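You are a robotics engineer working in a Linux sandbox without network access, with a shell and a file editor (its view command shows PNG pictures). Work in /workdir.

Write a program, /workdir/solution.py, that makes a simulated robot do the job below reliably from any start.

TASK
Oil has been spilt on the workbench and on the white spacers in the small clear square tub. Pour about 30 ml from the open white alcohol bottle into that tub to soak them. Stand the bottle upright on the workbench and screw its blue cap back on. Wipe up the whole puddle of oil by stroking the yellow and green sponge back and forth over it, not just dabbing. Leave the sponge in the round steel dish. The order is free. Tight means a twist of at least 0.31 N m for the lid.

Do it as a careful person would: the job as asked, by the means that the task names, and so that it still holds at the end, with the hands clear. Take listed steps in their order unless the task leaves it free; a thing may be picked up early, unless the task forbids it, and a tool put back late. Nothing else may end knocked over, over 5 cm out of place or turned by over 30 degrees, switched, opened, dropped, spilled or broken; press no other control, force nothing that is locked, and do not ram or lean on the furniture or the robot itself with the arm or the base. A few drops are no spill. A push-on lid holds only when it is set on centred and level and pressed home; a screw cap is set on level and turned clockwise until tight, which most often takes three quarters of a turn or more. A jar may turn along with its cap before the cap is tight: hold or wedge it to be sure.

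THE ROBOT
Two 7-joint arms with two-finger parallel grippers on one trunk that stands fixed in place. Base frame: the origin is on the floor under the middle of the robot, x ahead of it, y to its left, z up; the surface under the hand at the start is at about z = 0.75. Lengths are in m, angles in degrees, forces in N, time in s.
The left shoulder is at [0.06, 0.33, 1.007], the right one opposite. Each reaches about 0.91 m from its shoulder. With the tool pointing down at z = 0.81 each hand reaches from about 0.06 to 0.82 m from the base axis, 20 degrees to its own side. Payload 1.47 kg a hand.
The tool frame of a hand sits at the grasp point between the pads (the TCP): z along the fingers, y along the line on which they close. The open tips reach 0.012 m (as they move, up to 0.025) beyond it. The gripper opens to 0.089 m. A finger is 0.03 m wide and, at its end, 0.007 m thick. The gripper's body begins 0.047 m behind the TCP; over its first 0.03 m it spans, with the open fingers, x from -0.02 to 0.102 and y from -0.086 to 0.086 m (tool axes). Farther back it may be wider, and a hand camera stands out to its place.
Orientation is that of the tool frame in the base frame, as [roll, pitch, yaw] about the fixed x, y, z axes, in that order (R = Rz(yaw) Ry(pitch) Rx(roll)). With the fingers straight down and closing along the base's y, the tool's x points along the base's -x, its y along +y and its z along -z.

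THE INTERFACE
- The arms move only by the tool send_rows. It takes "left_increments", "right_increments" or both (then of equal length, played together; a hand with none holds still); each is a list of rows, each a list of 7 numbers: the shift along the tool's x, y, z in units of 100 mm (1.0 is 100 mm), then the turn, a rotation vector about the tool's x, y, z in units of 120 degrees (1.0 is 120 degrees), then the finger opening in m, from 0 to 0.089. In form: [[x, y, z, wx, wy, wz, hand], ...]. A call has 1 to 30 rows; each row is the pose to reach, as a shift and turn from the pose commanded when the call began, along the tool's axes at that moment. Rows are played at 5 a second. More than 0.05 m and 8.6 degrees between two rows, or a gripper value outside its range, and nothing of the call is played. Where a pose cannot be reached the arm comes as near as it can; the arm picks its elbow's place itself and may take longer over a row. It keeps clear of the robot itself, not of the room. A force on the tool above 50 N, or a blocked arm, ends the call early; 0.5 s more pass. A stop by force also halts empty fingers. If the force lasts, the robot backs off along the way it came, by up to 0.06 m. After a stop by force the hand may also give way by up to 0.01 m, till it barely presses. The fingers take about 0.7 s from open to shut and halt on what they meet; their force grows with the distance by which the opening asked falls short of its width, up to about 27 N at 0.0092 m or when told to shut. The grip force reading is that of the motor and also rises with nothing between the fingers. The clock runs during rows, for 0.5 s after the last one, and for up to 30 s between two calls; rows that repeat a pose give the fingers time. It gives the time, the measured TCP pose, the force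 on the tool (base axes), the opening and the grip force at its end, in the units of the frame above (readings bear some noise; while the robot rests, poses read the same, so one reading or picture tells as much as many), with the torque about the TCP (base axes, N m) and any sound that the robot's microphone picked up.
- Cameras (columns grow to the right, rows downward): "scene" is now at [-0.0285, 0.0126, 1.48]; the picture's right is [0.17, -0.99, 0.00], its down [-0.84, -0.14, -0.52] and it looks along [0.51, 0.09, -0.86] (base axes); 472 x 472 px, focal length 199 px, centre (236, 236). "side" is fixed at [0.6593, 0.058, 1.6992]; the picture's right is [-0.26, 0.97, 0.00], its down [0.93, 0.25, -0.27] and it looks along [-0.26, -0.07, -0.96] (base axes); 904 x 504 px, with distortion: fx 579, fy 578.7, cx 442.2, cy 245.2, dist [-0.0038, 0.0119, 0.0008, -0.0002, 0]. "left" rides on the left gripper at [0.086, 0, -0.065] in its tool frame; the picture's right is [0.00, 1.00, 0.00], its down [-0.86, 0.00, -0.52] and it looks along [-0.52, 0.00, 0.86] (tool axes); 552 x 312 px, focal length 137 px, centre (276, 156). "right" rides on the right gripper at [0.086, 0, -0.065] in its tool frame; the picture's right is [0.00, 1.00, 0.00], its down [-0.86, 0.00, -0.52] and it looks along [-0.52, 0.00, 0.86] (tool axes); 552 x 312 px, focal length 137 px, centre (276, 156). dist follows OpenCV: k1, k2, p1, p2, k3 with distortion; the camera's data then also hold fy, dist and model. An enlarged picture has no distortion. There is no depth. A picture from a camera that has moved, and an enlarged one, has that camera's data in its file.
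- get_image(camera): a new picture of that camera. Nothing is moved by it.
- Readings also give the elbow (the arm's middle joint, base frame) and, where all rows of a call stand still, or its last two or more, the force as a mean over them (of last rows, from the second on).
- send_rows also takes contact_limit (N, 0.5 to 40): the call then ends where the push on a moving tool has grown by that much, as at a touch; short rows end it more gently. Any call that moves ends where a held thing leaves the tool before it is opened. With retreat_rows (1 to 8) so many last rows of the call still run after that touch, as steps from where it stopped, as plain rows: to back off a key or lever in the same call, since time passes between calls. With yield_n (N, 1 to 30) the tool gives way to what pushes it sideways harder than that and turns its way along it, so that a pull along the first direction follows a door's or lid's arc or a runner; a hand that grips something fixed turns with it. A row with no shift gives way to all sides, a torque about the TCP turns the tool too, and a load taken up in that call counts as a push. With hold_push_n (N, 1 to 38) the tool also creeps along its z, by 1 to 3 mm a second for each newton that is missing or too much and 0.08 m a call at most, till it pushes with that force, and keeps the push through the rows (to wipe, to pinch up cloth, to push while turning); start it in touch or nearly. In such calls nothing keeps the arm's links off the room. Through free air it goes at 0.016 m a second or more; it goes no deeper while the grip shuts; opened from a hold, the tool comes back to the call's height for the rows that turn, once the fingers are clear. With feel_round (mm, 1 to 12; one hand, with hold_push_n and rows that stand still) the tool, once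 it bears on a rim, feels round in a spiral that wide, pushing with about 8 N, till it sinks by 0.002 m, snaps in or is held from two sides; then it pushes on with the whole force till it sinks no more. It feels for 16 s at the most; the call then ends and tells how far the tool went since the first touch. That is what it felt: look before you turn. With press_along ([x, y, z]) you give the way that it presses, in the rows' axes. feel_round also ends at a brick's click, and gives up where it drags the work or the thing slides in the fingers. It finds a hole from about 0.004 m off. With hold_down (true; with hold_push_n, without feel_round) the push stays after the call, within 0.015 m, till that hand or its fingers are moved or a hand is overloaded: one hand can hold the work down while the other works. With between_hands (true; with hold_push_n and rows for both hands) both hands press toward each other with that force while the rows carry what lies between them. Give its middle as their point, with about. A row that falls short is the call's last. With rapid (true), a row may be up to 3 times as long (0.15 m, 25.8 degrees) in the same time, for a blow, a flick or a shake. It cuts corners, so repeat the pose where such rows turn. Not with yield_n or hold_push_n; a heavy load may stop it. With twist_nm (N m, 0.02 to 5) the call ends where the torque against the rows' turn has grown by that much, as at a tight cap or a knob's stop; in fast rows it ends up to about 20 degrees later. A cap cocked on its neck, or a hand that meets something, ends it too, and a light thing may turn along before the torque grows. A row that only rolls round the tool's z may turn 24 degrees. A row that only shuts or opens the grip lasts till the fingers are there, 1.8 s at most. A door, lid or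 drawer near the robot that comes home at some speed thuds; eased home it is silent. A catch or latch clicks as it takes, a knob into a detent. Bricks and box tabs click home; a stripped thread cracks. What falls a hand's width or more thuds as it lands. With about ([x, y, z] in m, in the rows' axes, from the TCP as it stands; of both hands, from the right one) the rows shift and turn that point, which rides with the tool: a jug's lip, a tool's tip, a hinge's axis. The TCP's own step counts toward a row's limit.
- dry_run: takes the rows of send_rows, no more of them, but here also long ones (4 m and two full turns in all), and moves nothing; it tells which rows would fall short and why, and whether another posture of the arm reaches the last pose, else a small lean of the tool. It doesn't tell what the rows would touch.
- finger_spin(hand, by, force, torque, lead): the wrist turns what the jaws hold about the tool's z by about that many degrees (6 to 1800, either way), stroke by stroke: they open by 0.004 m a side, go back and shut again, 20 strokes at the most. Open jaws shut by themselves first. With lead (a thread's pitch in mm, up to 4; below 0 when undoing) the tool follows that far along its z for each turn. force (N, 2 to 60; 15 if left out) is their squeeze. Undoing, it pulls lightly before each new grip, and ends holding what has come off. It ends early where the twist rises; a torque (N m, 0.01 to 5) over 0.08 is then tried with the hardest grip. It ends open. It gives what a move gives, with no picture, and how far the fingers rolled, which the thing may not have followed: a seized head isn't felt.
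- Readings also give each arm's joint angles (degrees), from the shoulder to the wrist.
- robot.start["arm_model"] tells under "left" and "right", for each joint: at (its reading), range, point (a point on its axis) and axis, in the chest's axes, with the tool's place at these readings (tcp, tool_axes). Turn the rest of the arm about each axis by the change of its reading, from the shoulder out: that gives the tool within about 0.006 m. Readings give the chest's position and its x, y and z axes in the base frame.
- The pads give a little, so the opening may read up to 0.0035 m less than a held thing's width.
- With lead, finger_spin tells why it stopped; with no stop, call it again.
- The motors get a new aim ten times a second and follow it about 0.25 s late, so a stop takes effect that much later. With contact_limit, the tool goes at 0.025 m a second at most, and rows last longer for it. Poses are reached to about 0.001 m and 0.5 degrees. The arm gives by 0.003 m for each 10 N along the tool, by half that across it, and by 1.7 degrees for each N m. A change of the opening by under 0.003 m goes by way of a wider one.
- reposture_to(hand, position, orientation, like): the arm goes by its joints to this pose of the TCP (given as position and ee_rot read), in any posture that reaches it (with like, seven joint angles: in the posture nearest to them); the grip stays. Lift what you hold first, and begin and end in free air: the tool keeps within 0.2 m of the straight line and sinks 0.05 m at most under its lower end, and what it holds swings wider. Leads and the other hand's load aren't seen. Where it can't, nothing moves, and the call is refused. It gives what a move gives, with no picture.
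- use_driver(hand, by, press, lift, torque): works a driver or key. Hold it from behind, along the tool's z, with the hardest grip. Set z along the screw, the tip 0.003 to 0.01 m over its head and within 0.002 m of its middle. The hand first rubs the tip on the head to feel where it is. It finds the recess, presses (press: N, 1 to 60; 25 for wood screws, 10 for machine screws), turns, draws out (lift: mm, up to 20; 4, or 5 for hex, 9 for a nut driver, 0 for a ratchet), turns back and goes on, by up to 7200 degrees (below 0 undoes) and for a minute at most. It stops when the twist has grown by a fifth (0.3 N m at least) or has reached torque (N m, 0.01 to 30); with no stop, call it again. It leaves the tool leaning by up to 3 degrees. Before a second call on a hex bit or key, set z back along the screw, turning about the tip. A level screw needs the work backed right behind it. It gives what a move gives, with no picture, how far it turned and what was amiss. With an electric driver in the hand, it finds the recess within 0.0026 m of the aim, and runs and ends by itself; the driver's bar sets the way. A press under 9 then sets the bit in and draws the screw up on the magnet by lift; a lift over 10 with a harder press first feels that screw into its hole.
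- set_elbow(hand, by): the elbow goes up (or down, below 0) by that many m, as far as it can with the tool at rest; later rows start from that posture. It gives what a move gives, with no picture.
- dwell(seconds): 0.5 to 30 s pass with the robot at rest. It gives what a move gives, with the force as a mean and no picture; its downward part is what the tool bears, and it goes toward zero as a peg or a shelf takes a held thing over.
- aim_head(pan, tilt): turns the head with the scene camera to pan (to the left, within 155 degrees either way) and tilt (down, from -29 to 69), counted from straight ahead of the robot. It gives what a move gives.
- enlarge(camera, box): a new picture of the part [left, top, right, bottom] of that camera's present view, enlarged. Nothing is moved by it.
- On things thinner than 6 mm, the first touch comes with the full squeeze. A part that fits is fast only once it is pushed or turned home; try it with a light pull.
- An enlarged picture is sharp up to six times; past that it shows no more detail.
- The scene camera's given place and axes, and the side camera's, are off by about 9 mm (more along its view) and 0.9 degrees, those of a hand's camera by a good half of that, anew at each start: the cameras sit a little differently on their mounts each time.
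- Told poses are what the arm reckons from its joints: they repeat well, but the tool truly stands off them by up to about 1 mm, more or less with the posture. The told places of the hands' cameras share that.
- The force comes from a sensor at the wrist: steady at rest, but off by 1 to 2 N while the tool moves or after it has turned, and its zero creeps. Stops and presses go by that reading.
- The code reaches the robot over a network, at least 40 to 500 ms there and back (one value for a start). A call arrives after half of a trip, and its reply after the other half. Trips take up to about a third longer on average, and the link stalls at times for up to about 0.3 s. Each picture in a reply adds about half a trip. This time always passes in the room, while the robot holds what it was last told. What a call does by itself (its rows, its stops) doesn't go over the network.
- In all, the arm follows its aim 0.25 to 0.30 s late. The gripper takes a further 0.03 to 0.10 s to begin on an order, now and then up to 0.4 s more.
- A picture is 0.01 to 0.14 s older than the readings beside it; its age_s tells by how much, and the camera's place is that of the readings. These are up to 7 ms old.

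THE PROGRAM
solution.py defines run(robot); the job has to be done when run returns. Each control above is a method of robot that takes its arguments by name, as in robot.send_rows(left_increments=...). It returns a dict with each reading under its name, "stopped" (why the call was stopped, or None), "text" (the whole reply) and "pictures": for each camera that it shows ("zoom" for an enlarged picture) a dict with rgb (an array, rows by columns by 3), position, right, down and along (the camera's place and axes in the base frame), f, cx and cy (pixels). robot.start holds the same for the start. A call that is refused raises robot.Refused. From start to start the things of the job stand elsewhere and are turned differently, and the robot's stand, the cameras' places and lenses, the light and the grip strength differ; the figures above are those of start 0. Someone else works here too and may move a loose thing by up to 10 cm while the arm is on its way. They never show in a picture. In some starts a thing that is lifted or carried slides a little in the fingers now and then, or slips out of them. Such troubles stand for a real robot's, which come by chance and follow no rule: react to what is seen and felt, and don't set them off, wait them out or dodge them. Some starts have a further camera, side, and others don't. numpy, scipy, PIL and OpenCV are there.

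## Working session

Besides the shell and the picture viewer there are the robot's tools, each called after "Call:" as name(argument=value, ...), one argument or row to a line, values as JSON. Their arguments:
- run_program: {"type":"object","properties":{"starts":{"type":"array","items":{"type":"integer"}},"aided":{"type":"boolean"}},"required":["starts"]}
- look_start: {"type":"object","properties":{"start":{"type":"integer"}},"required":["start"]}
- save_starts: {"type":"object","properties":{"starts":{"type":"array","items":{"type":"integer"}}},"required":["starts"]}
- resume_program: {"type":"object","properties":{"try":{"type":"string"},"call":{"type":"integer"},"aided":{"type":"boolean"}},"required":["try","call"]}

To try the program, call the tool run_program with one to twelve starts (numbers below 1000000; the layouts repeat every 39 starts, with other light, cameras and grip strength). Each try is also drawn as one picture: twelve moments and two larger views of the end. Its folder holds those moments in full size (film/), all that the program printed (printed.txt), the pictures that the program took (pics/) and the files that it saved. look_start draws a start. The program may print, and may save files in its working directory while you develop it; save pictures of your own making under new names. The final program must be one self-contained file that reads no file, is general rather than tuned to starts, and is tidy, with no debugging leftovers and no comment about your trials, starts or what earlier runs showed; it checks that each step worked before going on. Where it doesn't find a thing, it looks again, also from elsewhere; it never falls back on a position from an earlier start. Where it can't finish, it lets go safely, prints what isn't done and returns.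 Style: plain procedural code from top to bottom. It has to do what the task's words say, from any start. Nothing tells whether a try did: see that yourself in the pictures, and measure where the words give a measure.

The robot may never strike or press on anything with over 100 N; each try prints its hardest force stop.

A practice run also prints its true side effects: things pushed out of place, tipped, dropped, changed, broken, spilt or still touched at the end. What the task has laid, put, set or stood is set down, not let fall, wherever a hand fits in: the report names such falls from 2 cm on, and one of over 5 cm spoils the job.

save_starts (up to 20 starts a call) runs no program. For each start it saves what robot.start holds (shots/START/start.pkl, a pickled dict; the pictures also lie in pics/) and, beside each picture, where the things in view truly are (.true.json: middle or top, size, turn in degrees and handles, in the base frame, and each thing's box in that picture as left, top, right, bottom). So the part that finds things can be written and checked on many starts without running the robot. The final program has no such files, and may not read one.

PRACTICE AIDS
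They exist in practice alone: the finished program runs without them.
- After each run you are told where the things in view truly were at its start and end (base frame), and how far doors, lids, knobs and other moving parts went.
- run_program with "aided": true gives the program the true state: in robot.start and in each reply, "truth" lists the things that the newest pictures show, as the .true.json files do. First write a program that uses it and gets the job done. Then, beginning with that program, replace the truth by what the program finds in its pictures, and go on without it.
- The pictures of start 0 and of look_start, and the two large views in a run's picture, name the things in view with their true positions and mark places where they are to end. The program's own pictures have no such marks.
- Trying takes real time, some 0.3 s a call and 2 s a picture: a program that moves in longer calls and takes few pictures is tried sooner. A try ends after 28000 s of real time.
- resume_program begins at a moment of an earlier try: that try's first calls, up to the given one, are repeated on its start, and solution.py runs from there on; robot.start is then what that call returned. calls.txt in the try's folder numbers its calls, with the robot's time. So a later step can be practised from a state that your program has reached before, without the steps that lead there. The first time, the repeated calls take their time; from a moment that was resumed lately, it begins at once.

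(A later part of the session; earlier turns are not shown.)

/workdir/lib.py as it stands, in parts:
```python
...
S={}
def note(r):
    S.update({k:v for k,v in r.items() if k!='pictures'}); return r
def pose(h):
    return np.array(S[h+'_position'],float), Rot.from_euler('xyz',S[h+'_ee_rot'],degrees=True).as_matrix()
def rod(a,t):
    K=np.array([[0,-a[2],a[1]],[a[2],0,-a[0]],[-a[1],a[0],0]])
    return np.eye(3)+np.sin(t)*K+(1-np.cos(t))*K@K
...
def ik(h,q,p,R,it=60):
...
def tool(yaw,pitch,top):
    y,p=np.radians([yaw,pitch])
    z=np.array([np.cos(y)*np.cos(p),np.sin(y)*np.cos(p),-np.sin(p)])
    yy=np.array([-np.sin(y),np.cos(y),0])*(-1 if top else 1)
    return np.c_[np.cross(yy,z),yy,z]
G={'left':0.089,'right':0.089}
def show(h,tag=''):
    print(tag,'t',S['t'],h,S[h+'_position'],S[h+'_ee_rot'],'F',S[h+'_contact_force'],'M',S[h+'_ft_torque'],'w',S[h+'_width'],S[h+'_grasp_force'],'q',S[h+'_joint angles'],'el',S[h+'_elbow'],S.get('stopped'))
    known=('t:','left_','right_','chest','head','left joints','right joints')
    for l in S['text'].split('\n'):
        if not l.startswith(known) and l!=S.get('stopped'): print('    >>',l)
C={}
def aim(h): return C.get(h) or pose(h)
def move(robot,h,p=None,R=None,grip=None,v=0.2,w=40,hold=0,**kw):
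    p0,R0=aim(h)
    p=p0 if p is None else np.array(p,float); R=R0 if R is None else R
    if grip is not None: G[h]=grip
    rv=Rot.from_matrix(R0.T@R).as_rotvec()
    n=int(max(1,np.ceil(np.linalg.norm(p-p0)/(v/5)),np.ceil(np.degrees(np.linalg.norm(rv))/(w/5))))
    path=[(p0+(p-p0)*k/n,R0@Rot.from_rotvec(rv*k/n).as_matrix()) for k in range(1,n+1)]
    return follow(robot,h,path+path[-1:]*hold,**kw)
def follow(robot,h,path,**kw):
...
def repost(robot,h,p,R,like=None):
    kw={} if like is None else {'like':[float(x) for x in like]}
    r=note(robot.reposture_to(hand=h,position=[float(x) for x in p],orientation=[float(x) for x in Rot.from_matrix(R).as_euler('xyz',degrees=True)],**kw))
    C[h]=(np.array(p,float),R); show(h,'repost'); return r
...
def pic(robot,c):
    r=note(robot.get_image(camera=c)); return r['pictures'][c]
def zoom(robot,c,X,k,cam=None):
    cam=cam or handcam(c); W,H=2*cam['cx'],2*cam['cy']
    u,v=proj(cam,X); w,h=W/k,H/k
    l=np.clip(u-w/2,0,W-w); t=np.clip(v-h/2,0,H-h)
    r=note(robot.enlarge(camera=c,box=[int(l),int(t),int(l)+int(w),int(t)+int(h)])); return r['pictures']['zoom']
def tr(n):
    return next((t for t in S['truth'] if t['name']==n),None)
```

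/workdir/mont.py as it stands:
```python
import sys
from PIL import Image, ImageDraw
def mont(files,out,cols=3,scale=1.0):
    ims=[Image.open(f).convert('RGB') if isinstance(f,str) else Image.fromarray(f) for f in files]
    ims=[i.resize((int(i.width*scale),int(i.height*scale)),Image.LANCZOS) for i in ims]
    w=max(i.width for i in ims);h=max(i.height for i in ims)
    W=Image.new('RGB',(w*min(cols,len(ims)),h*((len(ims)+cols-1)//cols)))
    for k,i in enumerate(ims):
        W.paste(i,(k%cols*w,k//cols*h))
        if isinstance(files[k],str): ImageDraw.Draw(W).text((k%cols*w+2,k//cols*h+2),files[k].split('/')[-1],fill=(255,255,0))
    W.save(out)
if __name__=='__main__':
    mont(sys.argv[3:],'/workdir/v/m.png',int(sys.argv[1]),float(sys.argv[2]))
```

View /workdir/v/m.png

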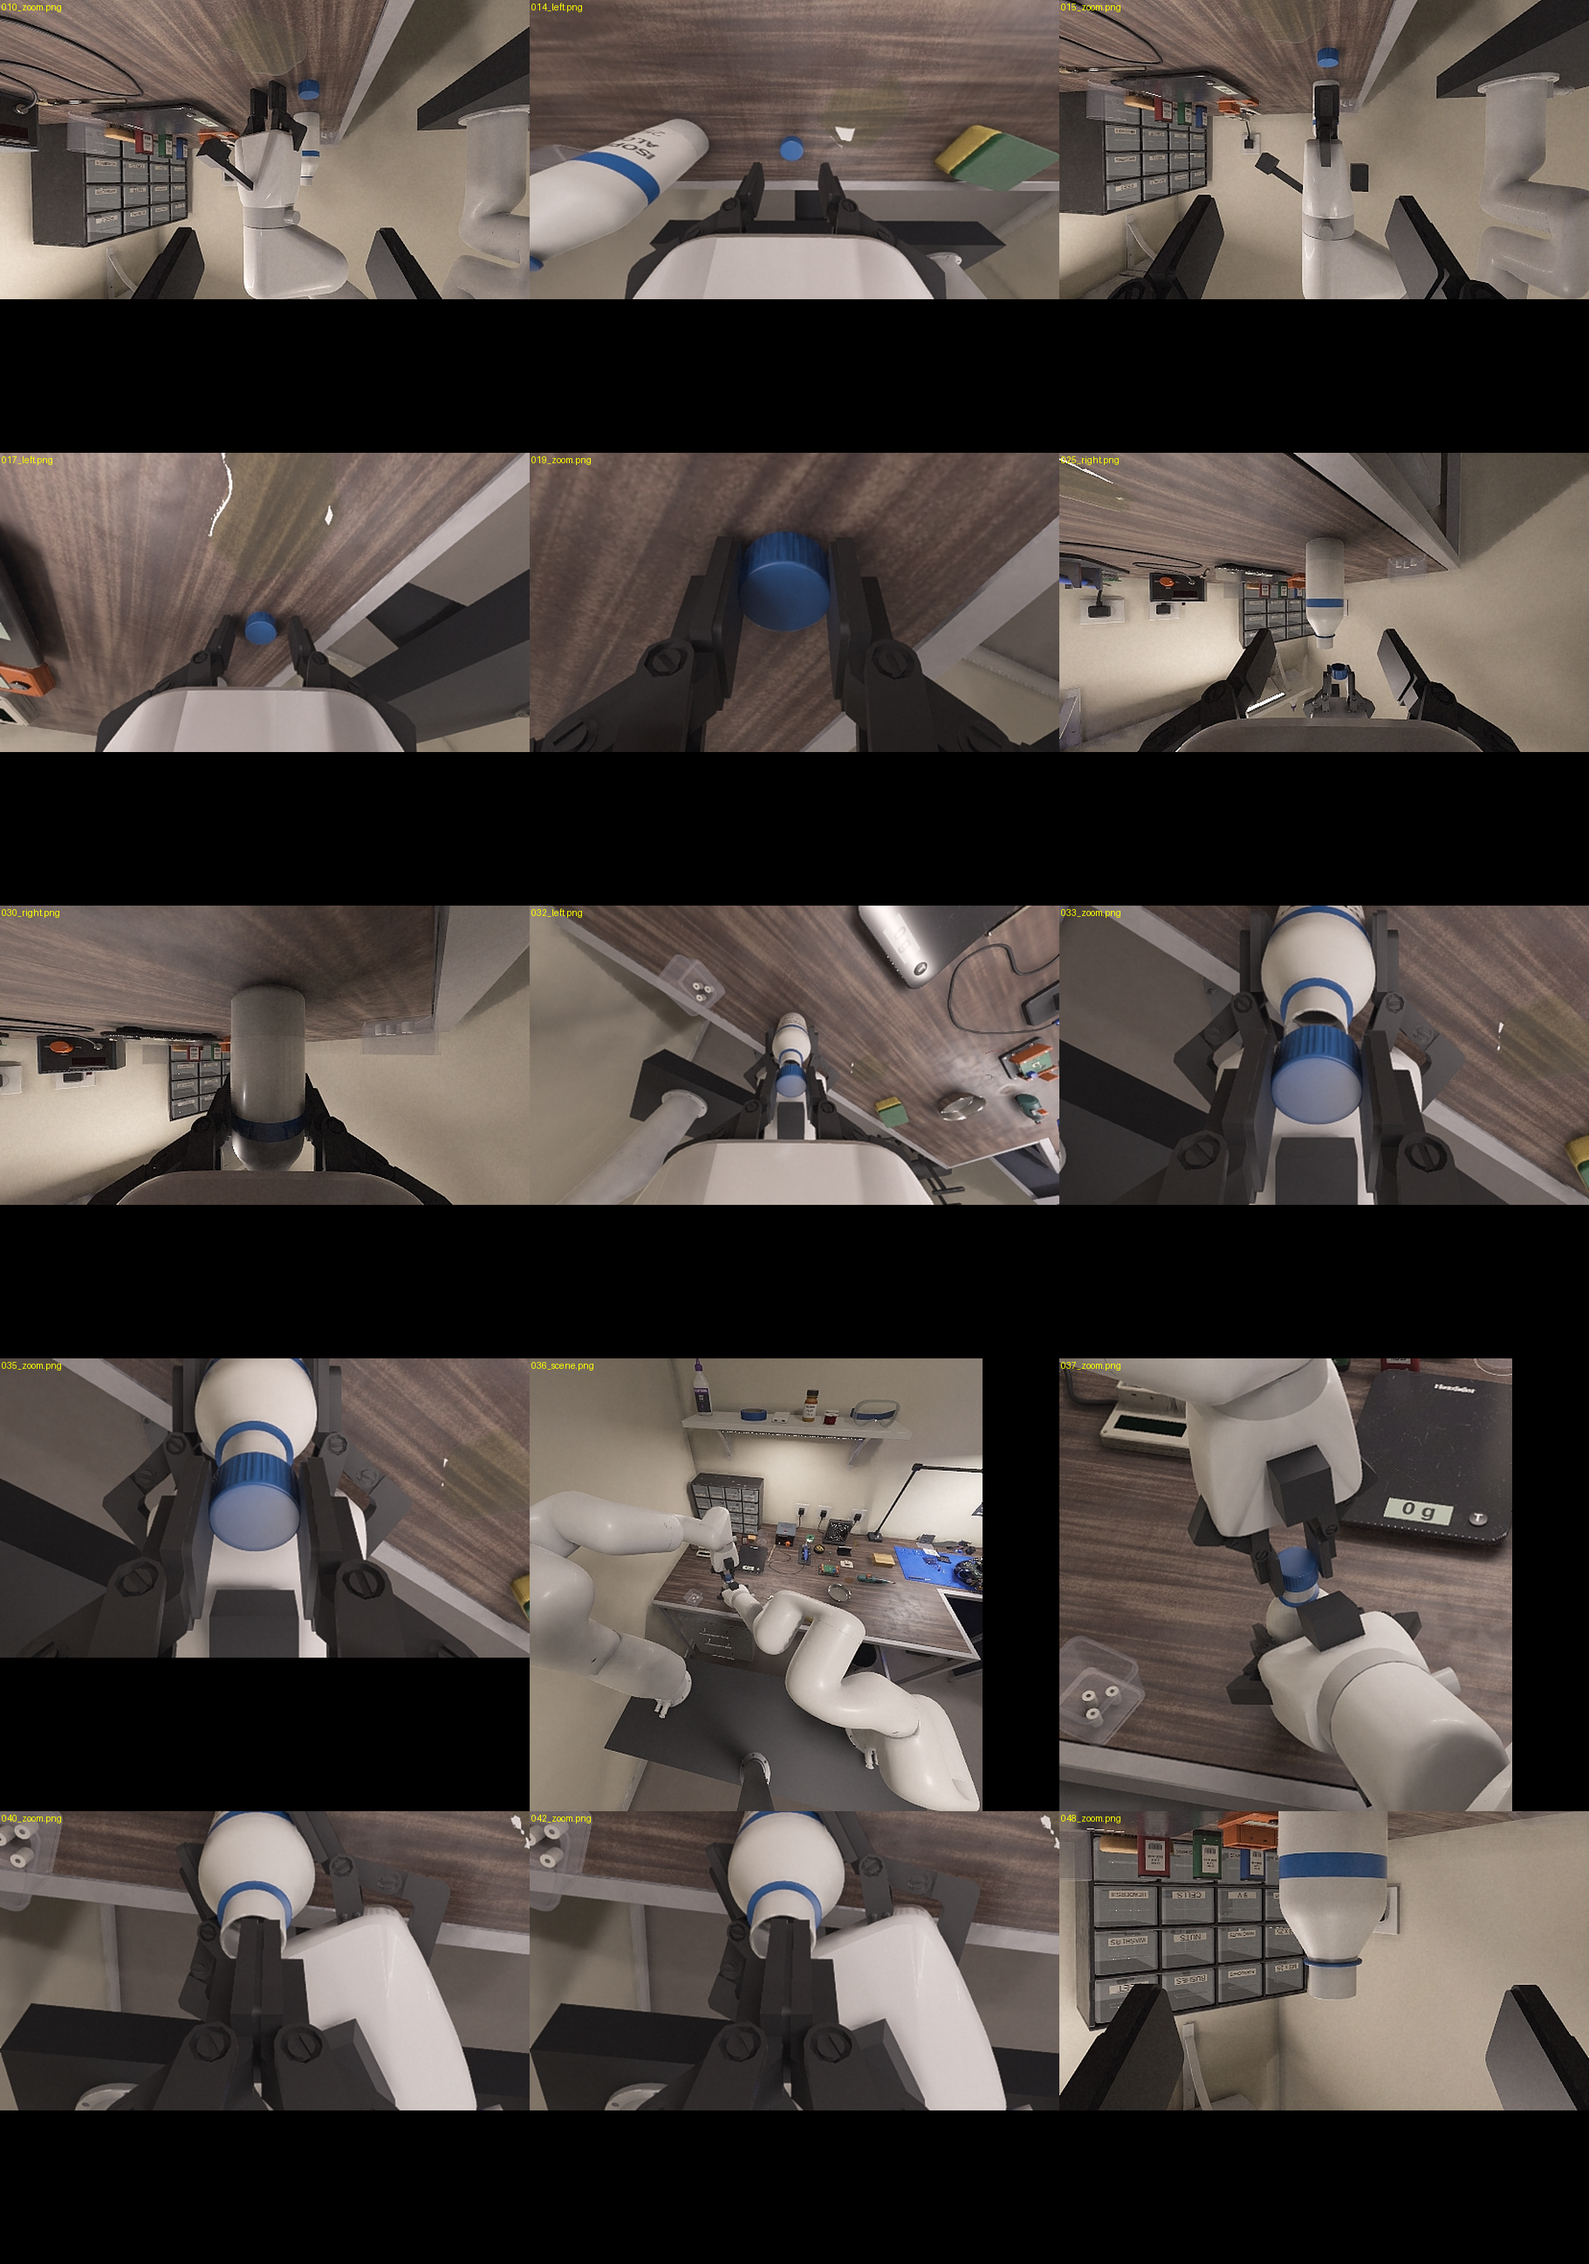

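```bash
cd /workdir; sed -n 18,32p runs/007_start5/calls.txt; python3 - <<'E'
import pickle
m=pickle.load(open('/workdir/shots/0/start.pkl','rb'))['arm_model']
open('/workdir/lib.py','a').write("S['arm_model']=%r\n"%m)
E
cat > e4.py <<'E'
def run(robot):
    note(robot.start)
    G['left']=0.0
    b=np.array([0.471,0.227,0.824])
    az=np.degrees(np.arctan2(b[1]+0.33,b[0]-0.06))
    Rr=tool(az-15,30,False); d=Rr[:,2]*[1,1,0]; d/=np.linalg.norm(d); g=np.r_[b[:2],0.819]-0.005*d
    move(robot,'right',g-0.04*d+[0,0,0.005],Rr)
    move(robot,'right',g,Rr,contact_limit=4)
    move(robot,'right',grip=0.0)
    pic(robot,'right'); print(tr('alcohol bottle'))
    b=np.array(tr('alcohol bottle')['centre'])
    yaw=130
    move(robot,'left',np.r_[b[:2]+[0.002,0.001],0.94],tool(yaw,90,True))
    pic(robot,'left'); print(tr('lid'),S['text'])
    move(robot,'left',np.r_[b[:2]+[0.002,0.001],0.929],v=0.02); print(tr('lid'))
    move(robot,'left',hold=9,hold_push_n=8,feel_round=4); print(tr('lid'))
    zoom(robot,'left',np.r_[b[:2],0.9],3)
    for i in range(5):
        p,R=pose('left')
        r=follow(robot,'left',[(p,R@rod([0,0,1],np.radians(a))) for a in range(6,61,6)],hold_push_n=5,twist_nm=0.4); print(tr('lid'),tr('alcohol bottle'))
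        if r['stopped']: break
    zoom(robot,'left',np.r_[b[:2],0.9],3)
    for i in range(2):
        r=note(robot.finger_spin(hand='left',by=720,force=20,torque=0.45,lead=3)); C['left']=None
        show('left','spin'); print(tr('lid'),tr('alcohol bottle'))
        zoom(robot,'left',np.r_[b[:2],0.9],3)
    move(robot,'left',grip=0.0)
    for i in range(5):
        p,R=aim('left')
        r=follow(robot,'left',[(p,R@rod([0,0,1],np.radians(a))) for a in (1,2,2,2)]); print(tr('lid'),tr('alcohol bottle'),S['right_ft_torque'])
    move(robot,'left',grip=0.06)
    move(robot,'left',np.r_[b[:2],1.0])
    move(robot,'right',grip=0.089)
    move(robot,'right',g-0.10*d+[0,0,0.06],Rr)
    zoom(robot,'right',np.r_[b[:2],0.88],3); print(tr('lid'),tr('alcohol bottle'))
E
sed -i "s/^    return next((t for t in S\['truth'\] if t\['name'\]==n),None)/    return next(({k:v for k,v in t.items() if k not in ('size','name')} for t in S['truth'] if t['name']==n),None)/" lib.py
cat lib.py e4.py > solution.py
```

```text
18 28.5 s send_rows
19 30.7 s send_rows
20 30.8 s get_image
21 31.9 s send_rows
22 34.2 s send_rows
23 35.9 s send_rows
24 36.0 s get_image
25 37.1 s send_rows
26 37.3 s get_image
27 37.4 s enlarge
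28 39.8 s send_rows
29 40.0 s enlarge
30 40.1 s get_image
31 40.3 s enlarge
32 60.7 s finger_spin
```

Call:
resume_program(
  try="runs/007_start5",
  call=20,
  aided=true,
)

```text
start 5: the program ran to its end; ended at 97 s after 30 calls; force stops 0; side effects: none; picture: runs/008_start5/film.png
truly, at the start (base frame, m): alcohol bottle middle [0.471, 0.227, 0.824], turned 109.0 degrees; small tub middle [0.426, 0.398, 0.771], turned -16.0 degrees; workbench top [0.77, -0.1, 0.75], turned -90.0 degrees; sponge middle [0.448, -0.169, 0.766]; steel parts dish middle [0.587, -0.288, 0.765], turned -149.0 degrees; nylon spacer middle [0.434, 0.383, 0.76], turned -16.0 degrees; nylon spacer middle [0.427, 0.4, 0.76], turned -16.0 degrees; checker button middle [0.682, 0.322, 0.768], slid to -0.0 (shut 0.0, open 0.002); pack checker middle [0.716, 0.322, 0.769], turned -90.0 degrees; lid middle [0.46, 0.09, 0.758], turned -90.0 degrees; pack charger middle [0.761, 0.45, 0.769], turned -90.0 degrees; bench scale tare button middle [0.674, 0.13, 0.769], slid to -0.0 (shut 0.0, open 0.002)
truly, at the end (base frame, m): alcohol bottle middle [0.472, 0.226, 0.824], turned 111.0 degrees; small tub middle [0.426, 0.398, 0.771], turned -16.0 degrees; workbench top [0.77, -0.1, 0.75], turned -90.0 degrees; sponge middle [0.448, -0.169, 0.766]; steel parts dish middle [0.587, -0.288, 0.765], turned -149.0 degrees; lid middle [0.472, 0.226, 0.893], turned -168.0 degrees; nylon spacer middle [0.434, 0.383, 0.76], turned -16.0 degrees; nylon spacer middle [0.411, 0.39, 0.76], turned -16.0 degrees; nylon spacer middle [0.427, 0.4, 0.76], turned -16.0 degrees; bench scale tare button middle [0.674, 0.13, 0.769], slid to -0.0 (shut 0.0, open 0.002); checker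 button middle [0.682, 0.322, 0.768], slid to -0.0 (shut 0.0, open 0.002); pack checker middle [0.716, 0.322, 0.769], turned -90.0 degrees; bench scale middle [0.76, 0.185, 0.759], turned -90.0 degrees; charger switch middle [0.742, 0.413, 0.772], slid to 0.0 (shut 0.0, open 0.01); iron cord middle [0.767, -0.01, 0.757]; pack charger middle [0.761, 0.45, 0.769], turned -90.0 degrees
truly, parts that move: checker button slides from 0 (shut) to 2 (open) mm: -0 at the start, -0 to -0 on the way, -0 at the end; bench scale tare button slides from 0 (shut) to 2 (open) mm: -0 at the start, -0 to -0 on the way, -0 at the end; sprung jaw of the board holder slides from 0 (shut) to 14 (open) mm: 3.8 at the start, 3.8 to 3.8 on the way, 3.8 at the end; top drawer unit drawer slides from 0 (shut) to 455 (open) mm: 0 at the start, 0 to 0 on the way, 0 at the end; charger switch slides from 0 (shut) to 10 (open) mm: 0 at the start, 0 to 0 on the way, 0 at the end
43.7] F [0.6, -1.2, 0.3] M [0.03, -0.06, 0.68] w 0.0291 28.1 q [10.1, -3.7, 3.3, 130.2, 1.2, 54.4, -131.0] el [0.0919, 0.3212, 1.303] None
{'centre': [0.474, 0.226, 0.894], 'yaw': -169.0, 'tilt': 1, 'foot_top_z': [0.886, 0.902]} {'centre': [0.473, 0.226, 0.824], 'yaw': 110.0, 'tilt': 1, 'foot_top_z': [0.75, 0.899]} [-0.02, -0.09, -0.69]
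move t 89.0 left [0.4749, 0.2285, 0.9136] [180.0, -1.1, -145.6] F [1.2, -1.0, 0.1] M [0.04, -0.07, 0.76] w 0.0291 27.5 q [10.1, -3.8, 3.2, 130.3, 1.2, 54.3, -133.0] el [0.0919, 0.3212, 1.303] None
{'centre': [0.474, 0.226, 0.894], 'yaw': -169.0, 'tilt': 1, 'foot_top_z': [0.886, 0.902]} {'centre': [0.473, 0.226, 0.824], 'yaw': 110.0, 'tilt': 1, 'foot_top_z': [0.75, 0.898]} [-0.04, -0.16, -0.8]
move t 90.5 left [0.475, 0.2284, 0.9136] [180.0, -1.1, -147.2] F [2.0, -1.4, 0.0] M [0.07, -0.07, 0.84] w 0.0291 27.6 q [10.2, -3.8, 3.2, 130.2, 1.2, 54.3, -134.5] el [0.0919, 0.3212, 1.303] None
{'centre': [0.473, 0.226, 0.894], 'yaw': -170.0, 'tilt': 0, 'foot_top_z': [0.886, 0.902]} {'centre': [0.473, 0.226, 0.824], 'yaw': 110.0, 'tilt': 0, 'foot_top_z': [0.75, 0.898]} [-0.09, -0.15, -0.89]
move t 91.9 left [0.475, 0.2284, 0.9136] [180.0, -1.0, -149.4] F [1.7, -1.2, 0.1] M [0.05, -0.06, 0.74] w 0.0291 27.6 q [10.3, -3.8, 3.1, 130.3, 1.2, 54.2, -136.7] el [0.0919, 0.3212, 1.303] None
{'centre': [0.473, 0.226, 0.894], 'yaw': -169.0, 'tilt': 0, 'foot_top_z': [0.886, 0.902]} {'centre': [0.473, 0.226, 0.824], 'yaw': 110.0, 'tilt': 0, 'foot_top_z': [0.75, 0.898]} [-0.07, -0.17, -0.76]
move t 93.1 left [0.475, 0.2284, 0.9136] [-179.9, -1.0, -150.9] F [0.0, -0.5, 0.2] M [0.08, -0.04, -0.03] w 0.0595 0.1 q [10.3, -3.8, 3.1, 130.3, 1.2, 54.2, -138.2] el [0.0919, 0.3212, 1.303] None
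move t 94.4 left [0.4732, 0.2255, 1.0005] [-179.9, -0.9, -150.8] F [0.2, -0.5, 0.4] M [0.07, -0.03, -0.04] w 0.0595 0.1 q [10.5, -9.0, 3.0, 121.0, 1.3, 68.6, -137.8] el [0.0651, 0.326, 1.305] None
move t 95.6 right [0.4689, 0.2237, 0.8198] [179.7, 59.8, -142.7] F [0.2, 0.2, 0.4] M [-0.04, 0.05, 0.0] w 0.089 0.0 q [90.0, 53.4, -35.9, 113.3, 14.7, -31.3, -153.6] el [0.0912, -0.07, 1.1479] None
move t 96.8 right [0.3908, 0.1621, 0.8798] [179.5, 59.8, -142.8] F [0.0, 0.0, -0.1] M [0.01, -0.01, -0.01] w 0.089 0.1 q [112.3, 38.4, -50.3, 137.1, 16.1, -33.4, -152.7] el [0.0179, -0.122, 1.2161] None
{'centre': [0.472, 0.226, 0.893], 'yaw': -168.0, 'tilt': 0, 'foot_top_z': [0.885, 0.901]} {'centre': [0.472, 0.226, 0.824], 'yaw': 111.0, 'tilt': 0, 'foot_top_z': [0.75, 0.898]}
```

```bash
cd /workdir; sed -e 's/ q \[[^]]*\] el \[[^]]*\]//' runs/008_start5/printed.txt | grep -vE "^(left_|right_|chest|head)" | head -48 | cut -c1-330; python3 mont.py 3 1 $(ls runs/008_start5/pics/*zoom.png | tail -n 5)
```

```text
move t 31.9 right [0.4371, 0.1987, 0.8242] [179.9, 60.0, -141.9] F [-0.8, 0.4, -0.5] M [0.07, -0.1, -0.1] w 0.089 0.0 None
move t 34.2 right [0.4687, 0.2224, 0.8189] [179.9, 59.9, -141.9] F [-0.4, -0.2, -0.2] M [0.03, -0.06, -0.02] w 0.089 0.0 None
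move t 35.9 right [0.4686, 0.2226, 0.8195] [180.0, 60.0, -141.8] F [-0.4, -0.2, 0.0] M [0.0, -0.05, -0.01] w 0.0528 28.0 None
{'centre': [0.473, 0.226, 0.824], 'yaw': 109.0, 'tilt': 0, 'foot_top_z': [0.75, 0.898]}
move t 39.2 left [0.4751, 0.2267, 0.9399] [-179.7, 0.1, 130.1] F [0.3, 0.0, 0.9] M [0.0, -0.01, -0.03] w 0.0291 27.9 None
{'centre': [0.475, 0.225, 0.92], 'yaw': 101.0, 'tilt': 1, 'foot_top_z': [0.911, 0.928]} taken
move t 40.6 left [0.4751, 0.2269, 0.9286] [-179.7, 0.1, 130.0] F [0.0, -0.1, 0.2] M [0.01, -0.03, -0.02] w 0.0291 27.6 None
{'centre': [0.475, 0.225, 0.909], 'yaw': 100.0, 'tilt': 1, 'foot_top_z': [0.901, 0.917]}
move t 47.5 left [0.4733, 0.2281, 0.9165] [-179.4, -0.2, 130.0] F [0.4, -0.8, 0.7] M [0.02, -0.06, -0.03] w 0.0291 27.9 stopped in row 10 (left hand): it sank and bears again, or is held from two sides; the commanded pose is now the measured one
    >> the left tool went since the first touch: [-0.0023, 0.0015, -0.0094]
{'centre': [0.474, 0.227, 0.897], 'yaw': 101.0, 'tilt': 1, 'foot_top_z': [0.888, 0.905]}
move t 50.4 left [0.4739, 0.2279, 0.9157] [-179.5, 0.4, 69.8] F [-0.5, 0.7, 3.9] M [0.01, 0.01, 0.03] w 0.0291 28.1 None
{'centre': [0.474, 0.226, 0.896], 'yaw': 40.0, 'tilt': 1, 'foot_top_z': [0.888, 0.904]} {'centre': [0.473, 0.226, 0.824], 'yaw': 109.0, 'tilt': 1, 'foot_top_z': [0.75, 0.898]}
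move t 53.0 left [0.4735, 0.2281, 0.9151] [179.7, 0.5, 9.9] F [-0.9, -0.5, 4.8] M [-0.08, -0.02, 0.04] w 0.0291 28.2 None
{'centre': [0.473, 0.227, 0.895], 'yaw': -20.0, 'tilt': 0, 'foot_top_z': [0.887, 0.903]} {'centre': [0.473, 0.226, 0.824], 'yaw': 109.0, 'tilt': 0, 'foot_top_z': [0.75, 0.898]}
move t 55.6 left [0.474, 0.228, 0.9144] [179.3, 0.0, -50.1] F [-1.1, -1.4, 3.8] M [-0.01, 0.05, 0.04] w 0.0291 28.1 None
{'centre': [0.474, 0.227, 0.895], 'yaw': -80.0, 'tilt': 1, 'foot_top_z': [0.886, 0.903]} {'centre': [0.473, 0.227, 0.824], 'yaw': 109.0, 'tilt': 1, 'foot_top_z': [0.75, 0.899]}
move t 58.2 left [0.4737, 0.2279, 0.9138] [179.4, -0.6, -110.1] F [-1.6, -0.4, 3.9] M [0.04, 0.02, 0.01] w 0.0291 28.0 None
{'centre': [0.474, 0.227, 0.894], 'yaw': -140.0, 'tilt': 1, 'foot_top_z': [0.886, 0.902]} {'centre': [0.473, 0.226, 0.824], 'yaw': 109.0, 'tilt': 1, 'foot_top_z': [0.75, 0.898]}
move t 59.9 left [0.4736, 0.2284, 0.9136] [179.4, -0.7, -131.9] F [-0.1, 0.4, 0.6] M [0.09, -0.03, -0.22] w 0.0291 28.0 stopped in row 5 (left hand): the torque grew by the amount asked; the commanded pose is now the measured one
{'centre': [0.474, 0.227, 0.894], 'yaw': -161.0, 'tilt': 1, 'foot_top_z': [0.886, 0.902]} {'centre': [0.473, 0.227, 0.824], 'yaw': 110.0, 'tilt': 1, 'foot_top_z': [0.75, 0.899]}
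spin t 71.5 left [0.4742, 0.2283, 0.9136] [179.8, -1.1, -137.3] F [0.0, -0.2, 0.2] M [0.04, -0.04, -0.03] w 0.0445 0.0 the twist at the wrist rose to the torque asked for
    >> fingers rolled: 1.0
    >> strokes: 2
    >> stopped: the twist at the wrist rose to the torque asked for
{'centre': [0.474, 0.227, 0.894], 'yaw': -166.0, 'tilt': 1, 'foot_top_z': [0.886, 0.902]} {'centre': [0.473, 0.226, 0.824], 'yaw': 111.0, 'tilt': 1, 'foot_top_z': [0.75, 0.899]}
spin t 83.3 left [0.4747, 0.2285, 0.9136] [179.8, -1.1, -141.0] F [0.0, -0.4, 0.3] M [0.05, -0.05, -0.02] w 0.0445 0.1 the twist at the wrist rose to the torque asked for
    >> fingers rolled: 1.0
    >> strokes: 2
    >> stopped: the twist at the wrist rose to the torque asked for
{'centre': [0.474, 0.227, 0.894], 'yaw': -167.0, 'tilt': 1, 'foot_top_z': [0.886, 0.902]} {'centre': [0.473, 0.226, 0.824], 'yaw': 111.0, 'tilt': 1, 'foot_top_z': [0.75, 0.899]}
move t 84.8 left [0.4747, 0.2285, 0.9137] [179.8, -1.1, -141.0] F [0.0, -0.5, 0.3] M [0.07, -0.05, -0.02] w 0.0291 28.3 None
move t 86.2 left [0.4748, 0.2285, 0.9137] [179.8, -1.1, -142.1] F [0.4, -0.8, 0.2] M [0.03, -0.04, 0.43] w 0.0291 28.3 None
{'centre': [0.474, 0.227, 0.894], 'yaw': -169.0, 'tilt': 1, 'foot_top_z': [0.886, 0.902]} {'centre': [0.473, 0.226, 0.824], 'yaw': 110.0, 'tilt': 1, 'foot_top_z': [0.75, 0.899]} [-0.02, -0.06, -0.48]
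move t 87.6 left [0.4751, 0.2284, 0.9137] [179.9, -1.1, -143.7] F [0.6, -1.2, 0.3] M [0.03, -0.06, 0.68] w 0.0291 28.1 None
{'centre': [0.474, 0.226, 0.894], 'yaw': -169.0, 'tilt': 1, 'foot_top_z': [0.886, 0.902]} {'centre': [0.473, 0.226, 0.824], 'yaw': 110.0, 'tilt': 1, 'foot_top_z': [0.75, 0.899]} [-0.02, -0.09, -0.69]
move t 89.0 left [0.4749, 0.2285, 0.9136] [180.0, -1.1, -145.6] F [1.2, -1.0, 0.1] M [0.04, -0.07, 0.76] w 0.0291 27.5 None
{'centre': [0.474, 0.226, 0.894], 'yaw': -169.0, 'tilt': 1, 'foot_top_z': [0.886, 0.902]} {'centre': [0.473, 0.226, 0.824], 'yaw': 110.0, 'tilt': 1, 'foot_top_z': [0.75, 0.898]} [-0.04, -0.16, -0.8]
move t 90.5 left [0.475, 0.2284, 0.9136] [180.0, -1.1, -147.2] F [2.0, -1.4, 0.0] M [0.07, -0.07, 0.84] w 0.0291 27.6 None
{'centre': [0.473, 0.226, 0.894], 'yaw': -170.0, 'tilt': 0, 'foot_top_z': [0.886, 0.902]} {'centre': [0.473, 0.226, 0.824], 'yaw': 110.0, 'tilt': 0, 'foot_top_z': [0.75, 0.898]} [-0.09, -0.15, -0.89]
move t 91.9 left [0.475, 0.2284, 0.9136] [180.0, -1.0, -149.4] F [1.7, -1.2, 0.1] M [0.05, -0.06, 0.74] w 0.0291 27.6 None
{'centre': [0.473, 0.226, 0.894], 'yaw': -169.0, 'tilt': 0, 'foot_top_z': [0.886, 0.902]} {'centre': [0.473, 0.226, 0.824], 'yaw': 110.0, 'tilt': 0, 'foot_top_z': [0.75, 0.898]} [-0.07, -0.17, -0.76]
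move t 93.1 left [0.475, 0.2284, 0.9136] [-179.9, -1.0, -150.9] F [0.0, -0.5, 0.2] M [0.08, -0.04, -0.03] w 0.0595 0.1 None
move t 94.4 left [0.4732, 0.2255, 1.0005] [-179.9, -0.9, -150.8] F [0.2, -0.5, 0.4] M [0.07, -0.03, -0.04] w 0.0595 0.1 None
move t 95.6 right [0.4689, 0.2237, 0.8198] [179.7, 59.8, -142.7] F [0.2, 0.2, 0.4] M [-0.04, 0.05, 0.0] w 0.089 0.0 None
move t 96.8 right [0.3908, 0.1621, 0.8798] [179.5, 59.8, -142.8] F [0.0, 0.0, -0.1] M [0.01, -0.01, -0.01] w 0.089 0.1 None
{'centre': [0.472, 0.226, 0.893], 'yaw': -168.0, 'tilt': 0, 'foot_top_z': [0.885, 0.901]} {'centre': [0.472, 0.226, 0.824], 'yaw': 111.0, 'tilt': 0, 'foot_top_z': [0.75, 0.898]}
```

View /workdir/v/m.png

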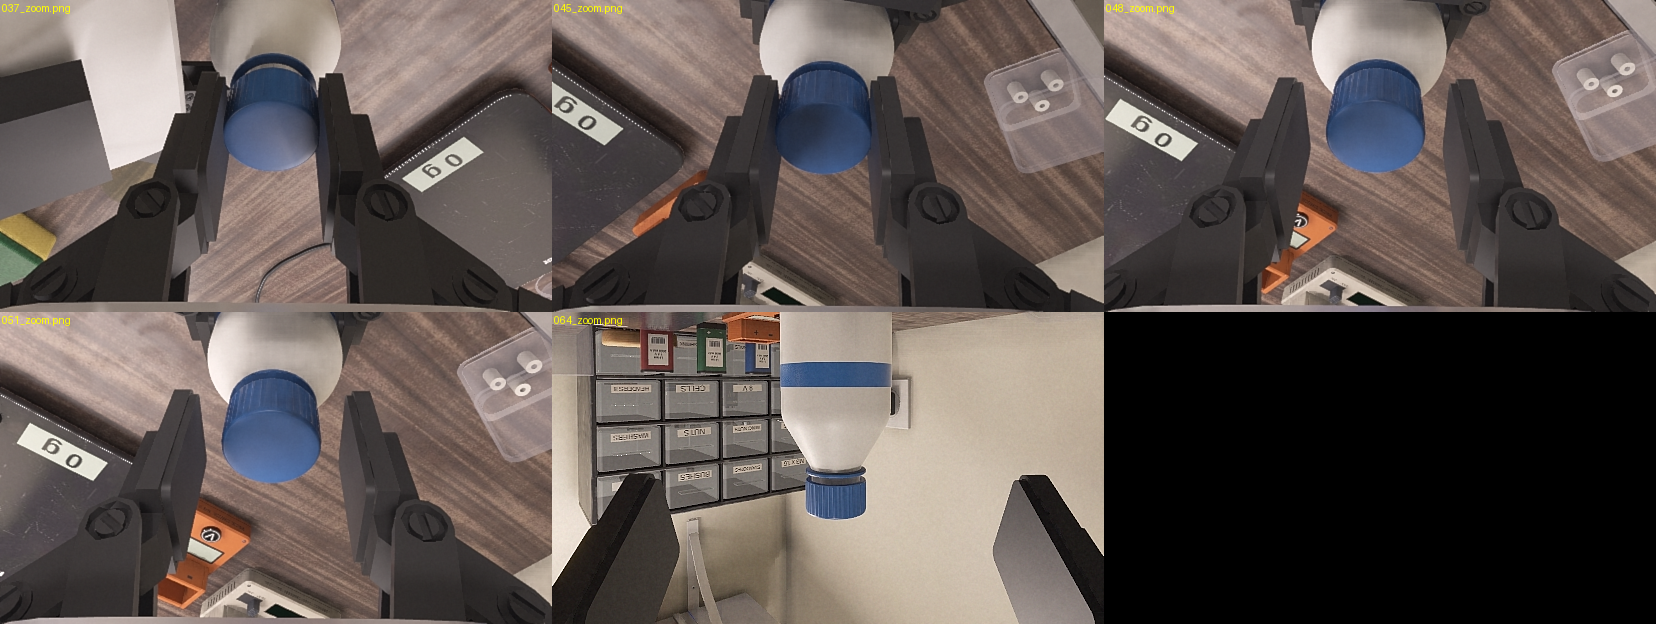

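```bash
cd /workdir; cat > e5.py <<'E'
def run(robot):
    note(robot.start)
    sp=tr('sponge'); c=np.array(sp['centre']); k=np.array(sp['corners'])[:,:2]; dish=np.array(tr('steel parts dish')['centre']); bench=np.array(tr('workbench')['top'])
    e=max(k[1]-k[0],k[2]-k[1],key=np.linalg.norm); yaw=(np.degrees(np.arctan2(e[1],e[0]))+90)%180-90
    pud=bench+[-0.28,0.105,0]
    note(robot.aim_head(pan=0,tilt=52))
    sc=pic(robot,'scene')
    R=tool(yaw,90,True); p=np.r_[c[:2],0.95]
    q,e=ik('right',[20,0,0,120,0,60,0],p,R); print(q,e)
    repost(robot,'right',p,R,q)
    zoom(robot,'scene',pud,6,sc)
    pic(robot,'right')
    move(robot,'right',np.r_[c[:2],0.81])
    pic(robot,'right')
    move(robot,'right',np.r_[c[:2],0.786],contact_limit=4)
    for w in (0.06,0.052,0.045):
        move(robot,'right',grip=w); print(tr('sponge'))
    pic(robot,'right')
    move(robot,'right',np.r_[c[:2],0.84]); print(tr('sponge'))
    R=tool(0,90,True)
    move(robot,'right',np.r_[pud[:2]+[0,-0.06],0.84],R); print(tr('sponge'))
    move(robot,'right',np.r_[pud[:2]+[0,-0.06],0.795],R)
    for z in (0.788,0.785,0.783,0.781):
        move(robot,'right',np.r_[pud[:2]+[0,-0.06],z],R,hold=3); print(S['right_mean force'],tr('sponge'))
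    for n in range(3):
        p,R=pose('right')
        follow(robot,'right',[(p+[0,0.06*(1-np.cos(a)),0],R) for a in np.linspace(0,2*np.pi,21)[1:]],hold_push_n=5); print(tr('sponge'))
        pic(robot,'right')
        R=tool(0,90,True)
        move(robot,'right',np.r_[pud[:2]+[0,-0.06],0.84],R)
        move(robot,'right',np.r_[pud[:2]+[0,-0.2],0.86],R)
        zoom(robot,'scene',pud,6,sc)
        if n<2:
            move(robot,'right',np.r_[pud[:2]+[0,-0.06],0.82],R)
            move(robot,'right',np.r_[pud[:2]+[0,-0.06],0.784],R,v=0.05)
    move(robot,'right',np.r_[dish[:2],0.86],R); print(tr('sponge'))
    pic(robot,'right')
    for z in (0.82,0.81,0.805,0.80,0.795,0.791):
        move(robot,'right',np.r_[dish[:2],z],R,v=0.05,hold=2); print(S['right_mean force'],tr('sponge'),tr('steel parts dish'))
    move(robot,'right',grip=0.072); print(tr('sponge'),tr('steel parts dish'))
    move(robot,'right',np.r_[dish[:2],0.9],R,v=0.08); print(tr('sponge'),tr('steel parts dish'))
    zoom(robot,'right',dish,2)
    move(robot,'right',np.r_[dish[:2]+[-0.15,-0.1],1.0],R)
    zoom(robot,'scene',dish,6,sc)
E
cat lib.py e5.py > solution.py
```

```text
(no output)
```

Call:
run_program(
  starts=[5],
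  aided=true,
)

```text
start 5: the program ran to its end; ended at 69 s after 51 calls; force stops 0; side effects: none; picture: runs/009_start5/film.png
truly, at the start (base frame, m): alcohol bottle middle [0.471, 0.227, 0.824], turned 109.0 degrees; small tub middle [0.426, 0.398, 0.771], turned -16.0 degrees; workbench top [0.77, -0.1, 0.75], turned -90.0 degrees; sponge middle [0.448, -0.169, 0.766]; steel parts dish middle [0.587, -0.288, 0.765], turned -149.0 degrees; nylon spacer middle [0.434, 0.383, 0.76], turned -16.0 degrees; nylon spacer middle [0.427, 0.4, 0.76], turned -16.0 degrees; checker button middle [0.682, 0.322, 0.768], slid to -0.0 (shut 0.0, open 0.002); pack checker middle [0.716, 0.322, 0.769], turned -90.0 degrees; lid middle [0.46, 0.09, 0.758], turned -90.0 degrees; pack charger middle [0.761, 0.45, 0.769], turned -90.0 degrees; bench scale tare button middle [0.674, 0.13, 0.769], slid to -0.0 (shut 0.0, open 0.002)
truly, at the end (base frame, m): alcohol bottle middle [0.471, 0.227, 0.824], turned 109.0 degrees; small tub middle [0.426, 0.398, 0.771], turned -16.0 degrees; workbench top [0.77, -0.1, 0.75], turned -90.0 degrees; sponge middle [0.584, -0.292, 0.79]; steel parts dish middle [0.587, -0.288, 0.765], turned -149.0 degrees; nylon spacer middle [0.434, 0.383, 0.76], turned -16.0 degrees; nylon spacer middle [0.427, 0.4, 0.76], turned -16.0 degrees; rotary tool switch middle [0.716, -0.443, 0.79], slid to 0.0 (shut 0.0, open 0.01); rotary tool middle [0.715, -0.473, 0.767], turned -90.0 degrees; wire offcut middle [0.685, -0.26, 0.751], turned -69.0 degrees; checker button middle [0.682, 0.322, 0.768], slid to -0.0 (shut 0.0, open 0.002); lid middle [0.46, 0.106, 0.758], turned -90.0 degrees; sprung jaw of the board holder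 middle [0.75, -0.293, 0.769], slid to 0.0038 (shut 0.0, open 0.014); green motor driver board middle [0.75, -0.255, 0.775], turned -90.0 degrees; sanding drum middle [0.715, -0.573, 0.767], turned to -0.0 degrees (shut 0.0, open 360.0); pack checker middle [0.716, 0.322, 0.769], turned -90.0 degrees
truly, parts that move: checker button slides from 0 (shut) to 2 (open) mm: -0 at the start, -0 to -0 on the way, -0 at the end; bench scale tare button slides from 0 (shut) to 2 (open) mm: -0 at the start, -0 to -0 on the way, -0 at the end; sprung jaw of the board holder slides from 0 (shut) to 14 (open) mm: 3.8 at the start, 3.8 to 3.8 on the way, 3.8 at the end; rotary tool switch slides from 0 (shut) to 10 (open) mm: 0 at the start, 0 to 0 on the way, 0 at the end; sanding drum turns from 0 (shut) to 360 (open) degrees: -0 at the start, -0 to -0 on the way, -0 at the end
tilt': 0, 'foot_top_z': [0.75, 0.779]}
move t 59.5 right [0.5853, -0.2912, 0.8] [179.4, 0.2, -0.1] F [0.2, 0.3, 4.4] M [-0.08, 0.03, 0.0] w 0.0467 7.2 q [10.1, 24.2, -6.1, 114.6, 2.8, 41.6, 2.6] el [0.2261, -0.306, 1.2531] None
[0.14, 0.12, 4.51] {'centre': [0.586, -0.292, 0.782], 'corners': [[0.623, -0.324, 0.781], [0.629, -0.263, 0.783], [0.546, -0.261, 0.787], [0.543, -0.323, 0.781]], 'top_z': 0.805} {'centre': [0.587, -0.288, 0.765], 'yaw': -149.0, 'tilt': 0, 'foot_top_z': [0.75, 0.779]}
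move t 60.7 right [0.5859, -0.2911, 0.7963] [179.4, 0.1, -0.1] F [0.1, 0.3, 6.2] M [-0.08, 0.07, 0.0] w 0.0467 7.8 q [10.1, 24.7, -6.0, 114.6, 2.9, 41.0, 2.6] el [0.2282, -0.3061, 1.252] None
[-0.13, 0.04, 6.3] {'centre': [0.586, -0.292, 0.78], 'corners': [[0.624, -0.322, 0.788], [0.629, -0.263, 0.781], [0.546, -0.262, 0.784], [0.544, -0.323, 0.782]], 'top_z': 0.804} {'centre': [0.587, -0.288, 0.765], 'yaw': -149.0, 'tilt': 0, 'foot_top_z': [0.75, 0.779]}
move t 62.0 right [0.5861, -0.2915, 0.7932] [179.4, 0.1, -0.1] F [-0.2, 0.1, 7.8] M [0.01, 0.03, 0.0] w 0.0474 7.8 q [10.0, 25.0, -6.0, 114.7, 3.0, 40.6, 2.5] el [0.2298, -0.306, 1.2499] None
[-0.47, 0.08, 8.05] {'centre': [0.587, -0.292, 0.779], 'corners': [[0.624, -0.323, 0.786], [0.628, -0.262, 0.791], [0.546, -0.262, 0.782], [0.545, -0.318, 0.785]], 'top_z': 0.802} {'centre': [0.587, -0.288, 0.765], 'yaw': -149.0, 'tilt': 0, 'foot_top_z': [0.75, 0.779]}
move t 63.8 right [0.5867, -0.2914, 0.795] [179.4, 0.0, -0.1] F [0.1, 0.1, 0.0] M [-0.02, 0.01, -0.01] w 0.0717 0.1 q [10.1, 24.9, -6.0, 114.6, 2.9, 40.8, 2.6] el [0.2292, -0.3059, 1.2511] None
{'centre': [0.584, -0.292, 0.79], 'corners': [[0.632, -0.263, 0.795], [0.542, -0.259, 0.801], [0.538, -0.321, 0.785], [0.629, -0.323, 0.8]], 'top_z': 0.812} {'centre': [0.587, -0.288, 0.765], 'yaw': -149.0, 'tilt': 0, 'foot_top_z': [0.75, 0.779]}
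move t 65.8 right [0.5852, -0.2904, 0.8973] [179.4, 0.5, -0.1] F [0.3, 0.2, -0.5] M [-0.04, 0.04, -0.01] w 0.0717 0.0 q [10.4, 15.3, -6.4, 109.5, 1.4, 55.9, 3.6] el [0.186, -0.313, 1.2759] None
{'centre': [0.584, -0.292, 0.79], 'corners': [[0.632, -0.264, 0.795], [0.542, -0.259, 0.801], [0.538, -0.321, 0.785], [0.629, -0.323, 0.8]], 'top_z': 0.813} {'centre': [0.587, -0.288, 0.765], 'yaw': -149.0, 'tilt': 0, 'foot_top_z': [0.75, 0.779]}
move t 68.6 right [0.4356, -0.3896, 0.9989] [179.5, 0.5, -0.2] F [0.0, -0.1, 0.0] M [-0.01, -0.01, 0.01] w 0.0717 0.1 q [4.3, -18.5, -11.6, 129.9, -4.5, 68.7, -4.9] el [0.0171, -0.3438, 1.3011] None
```

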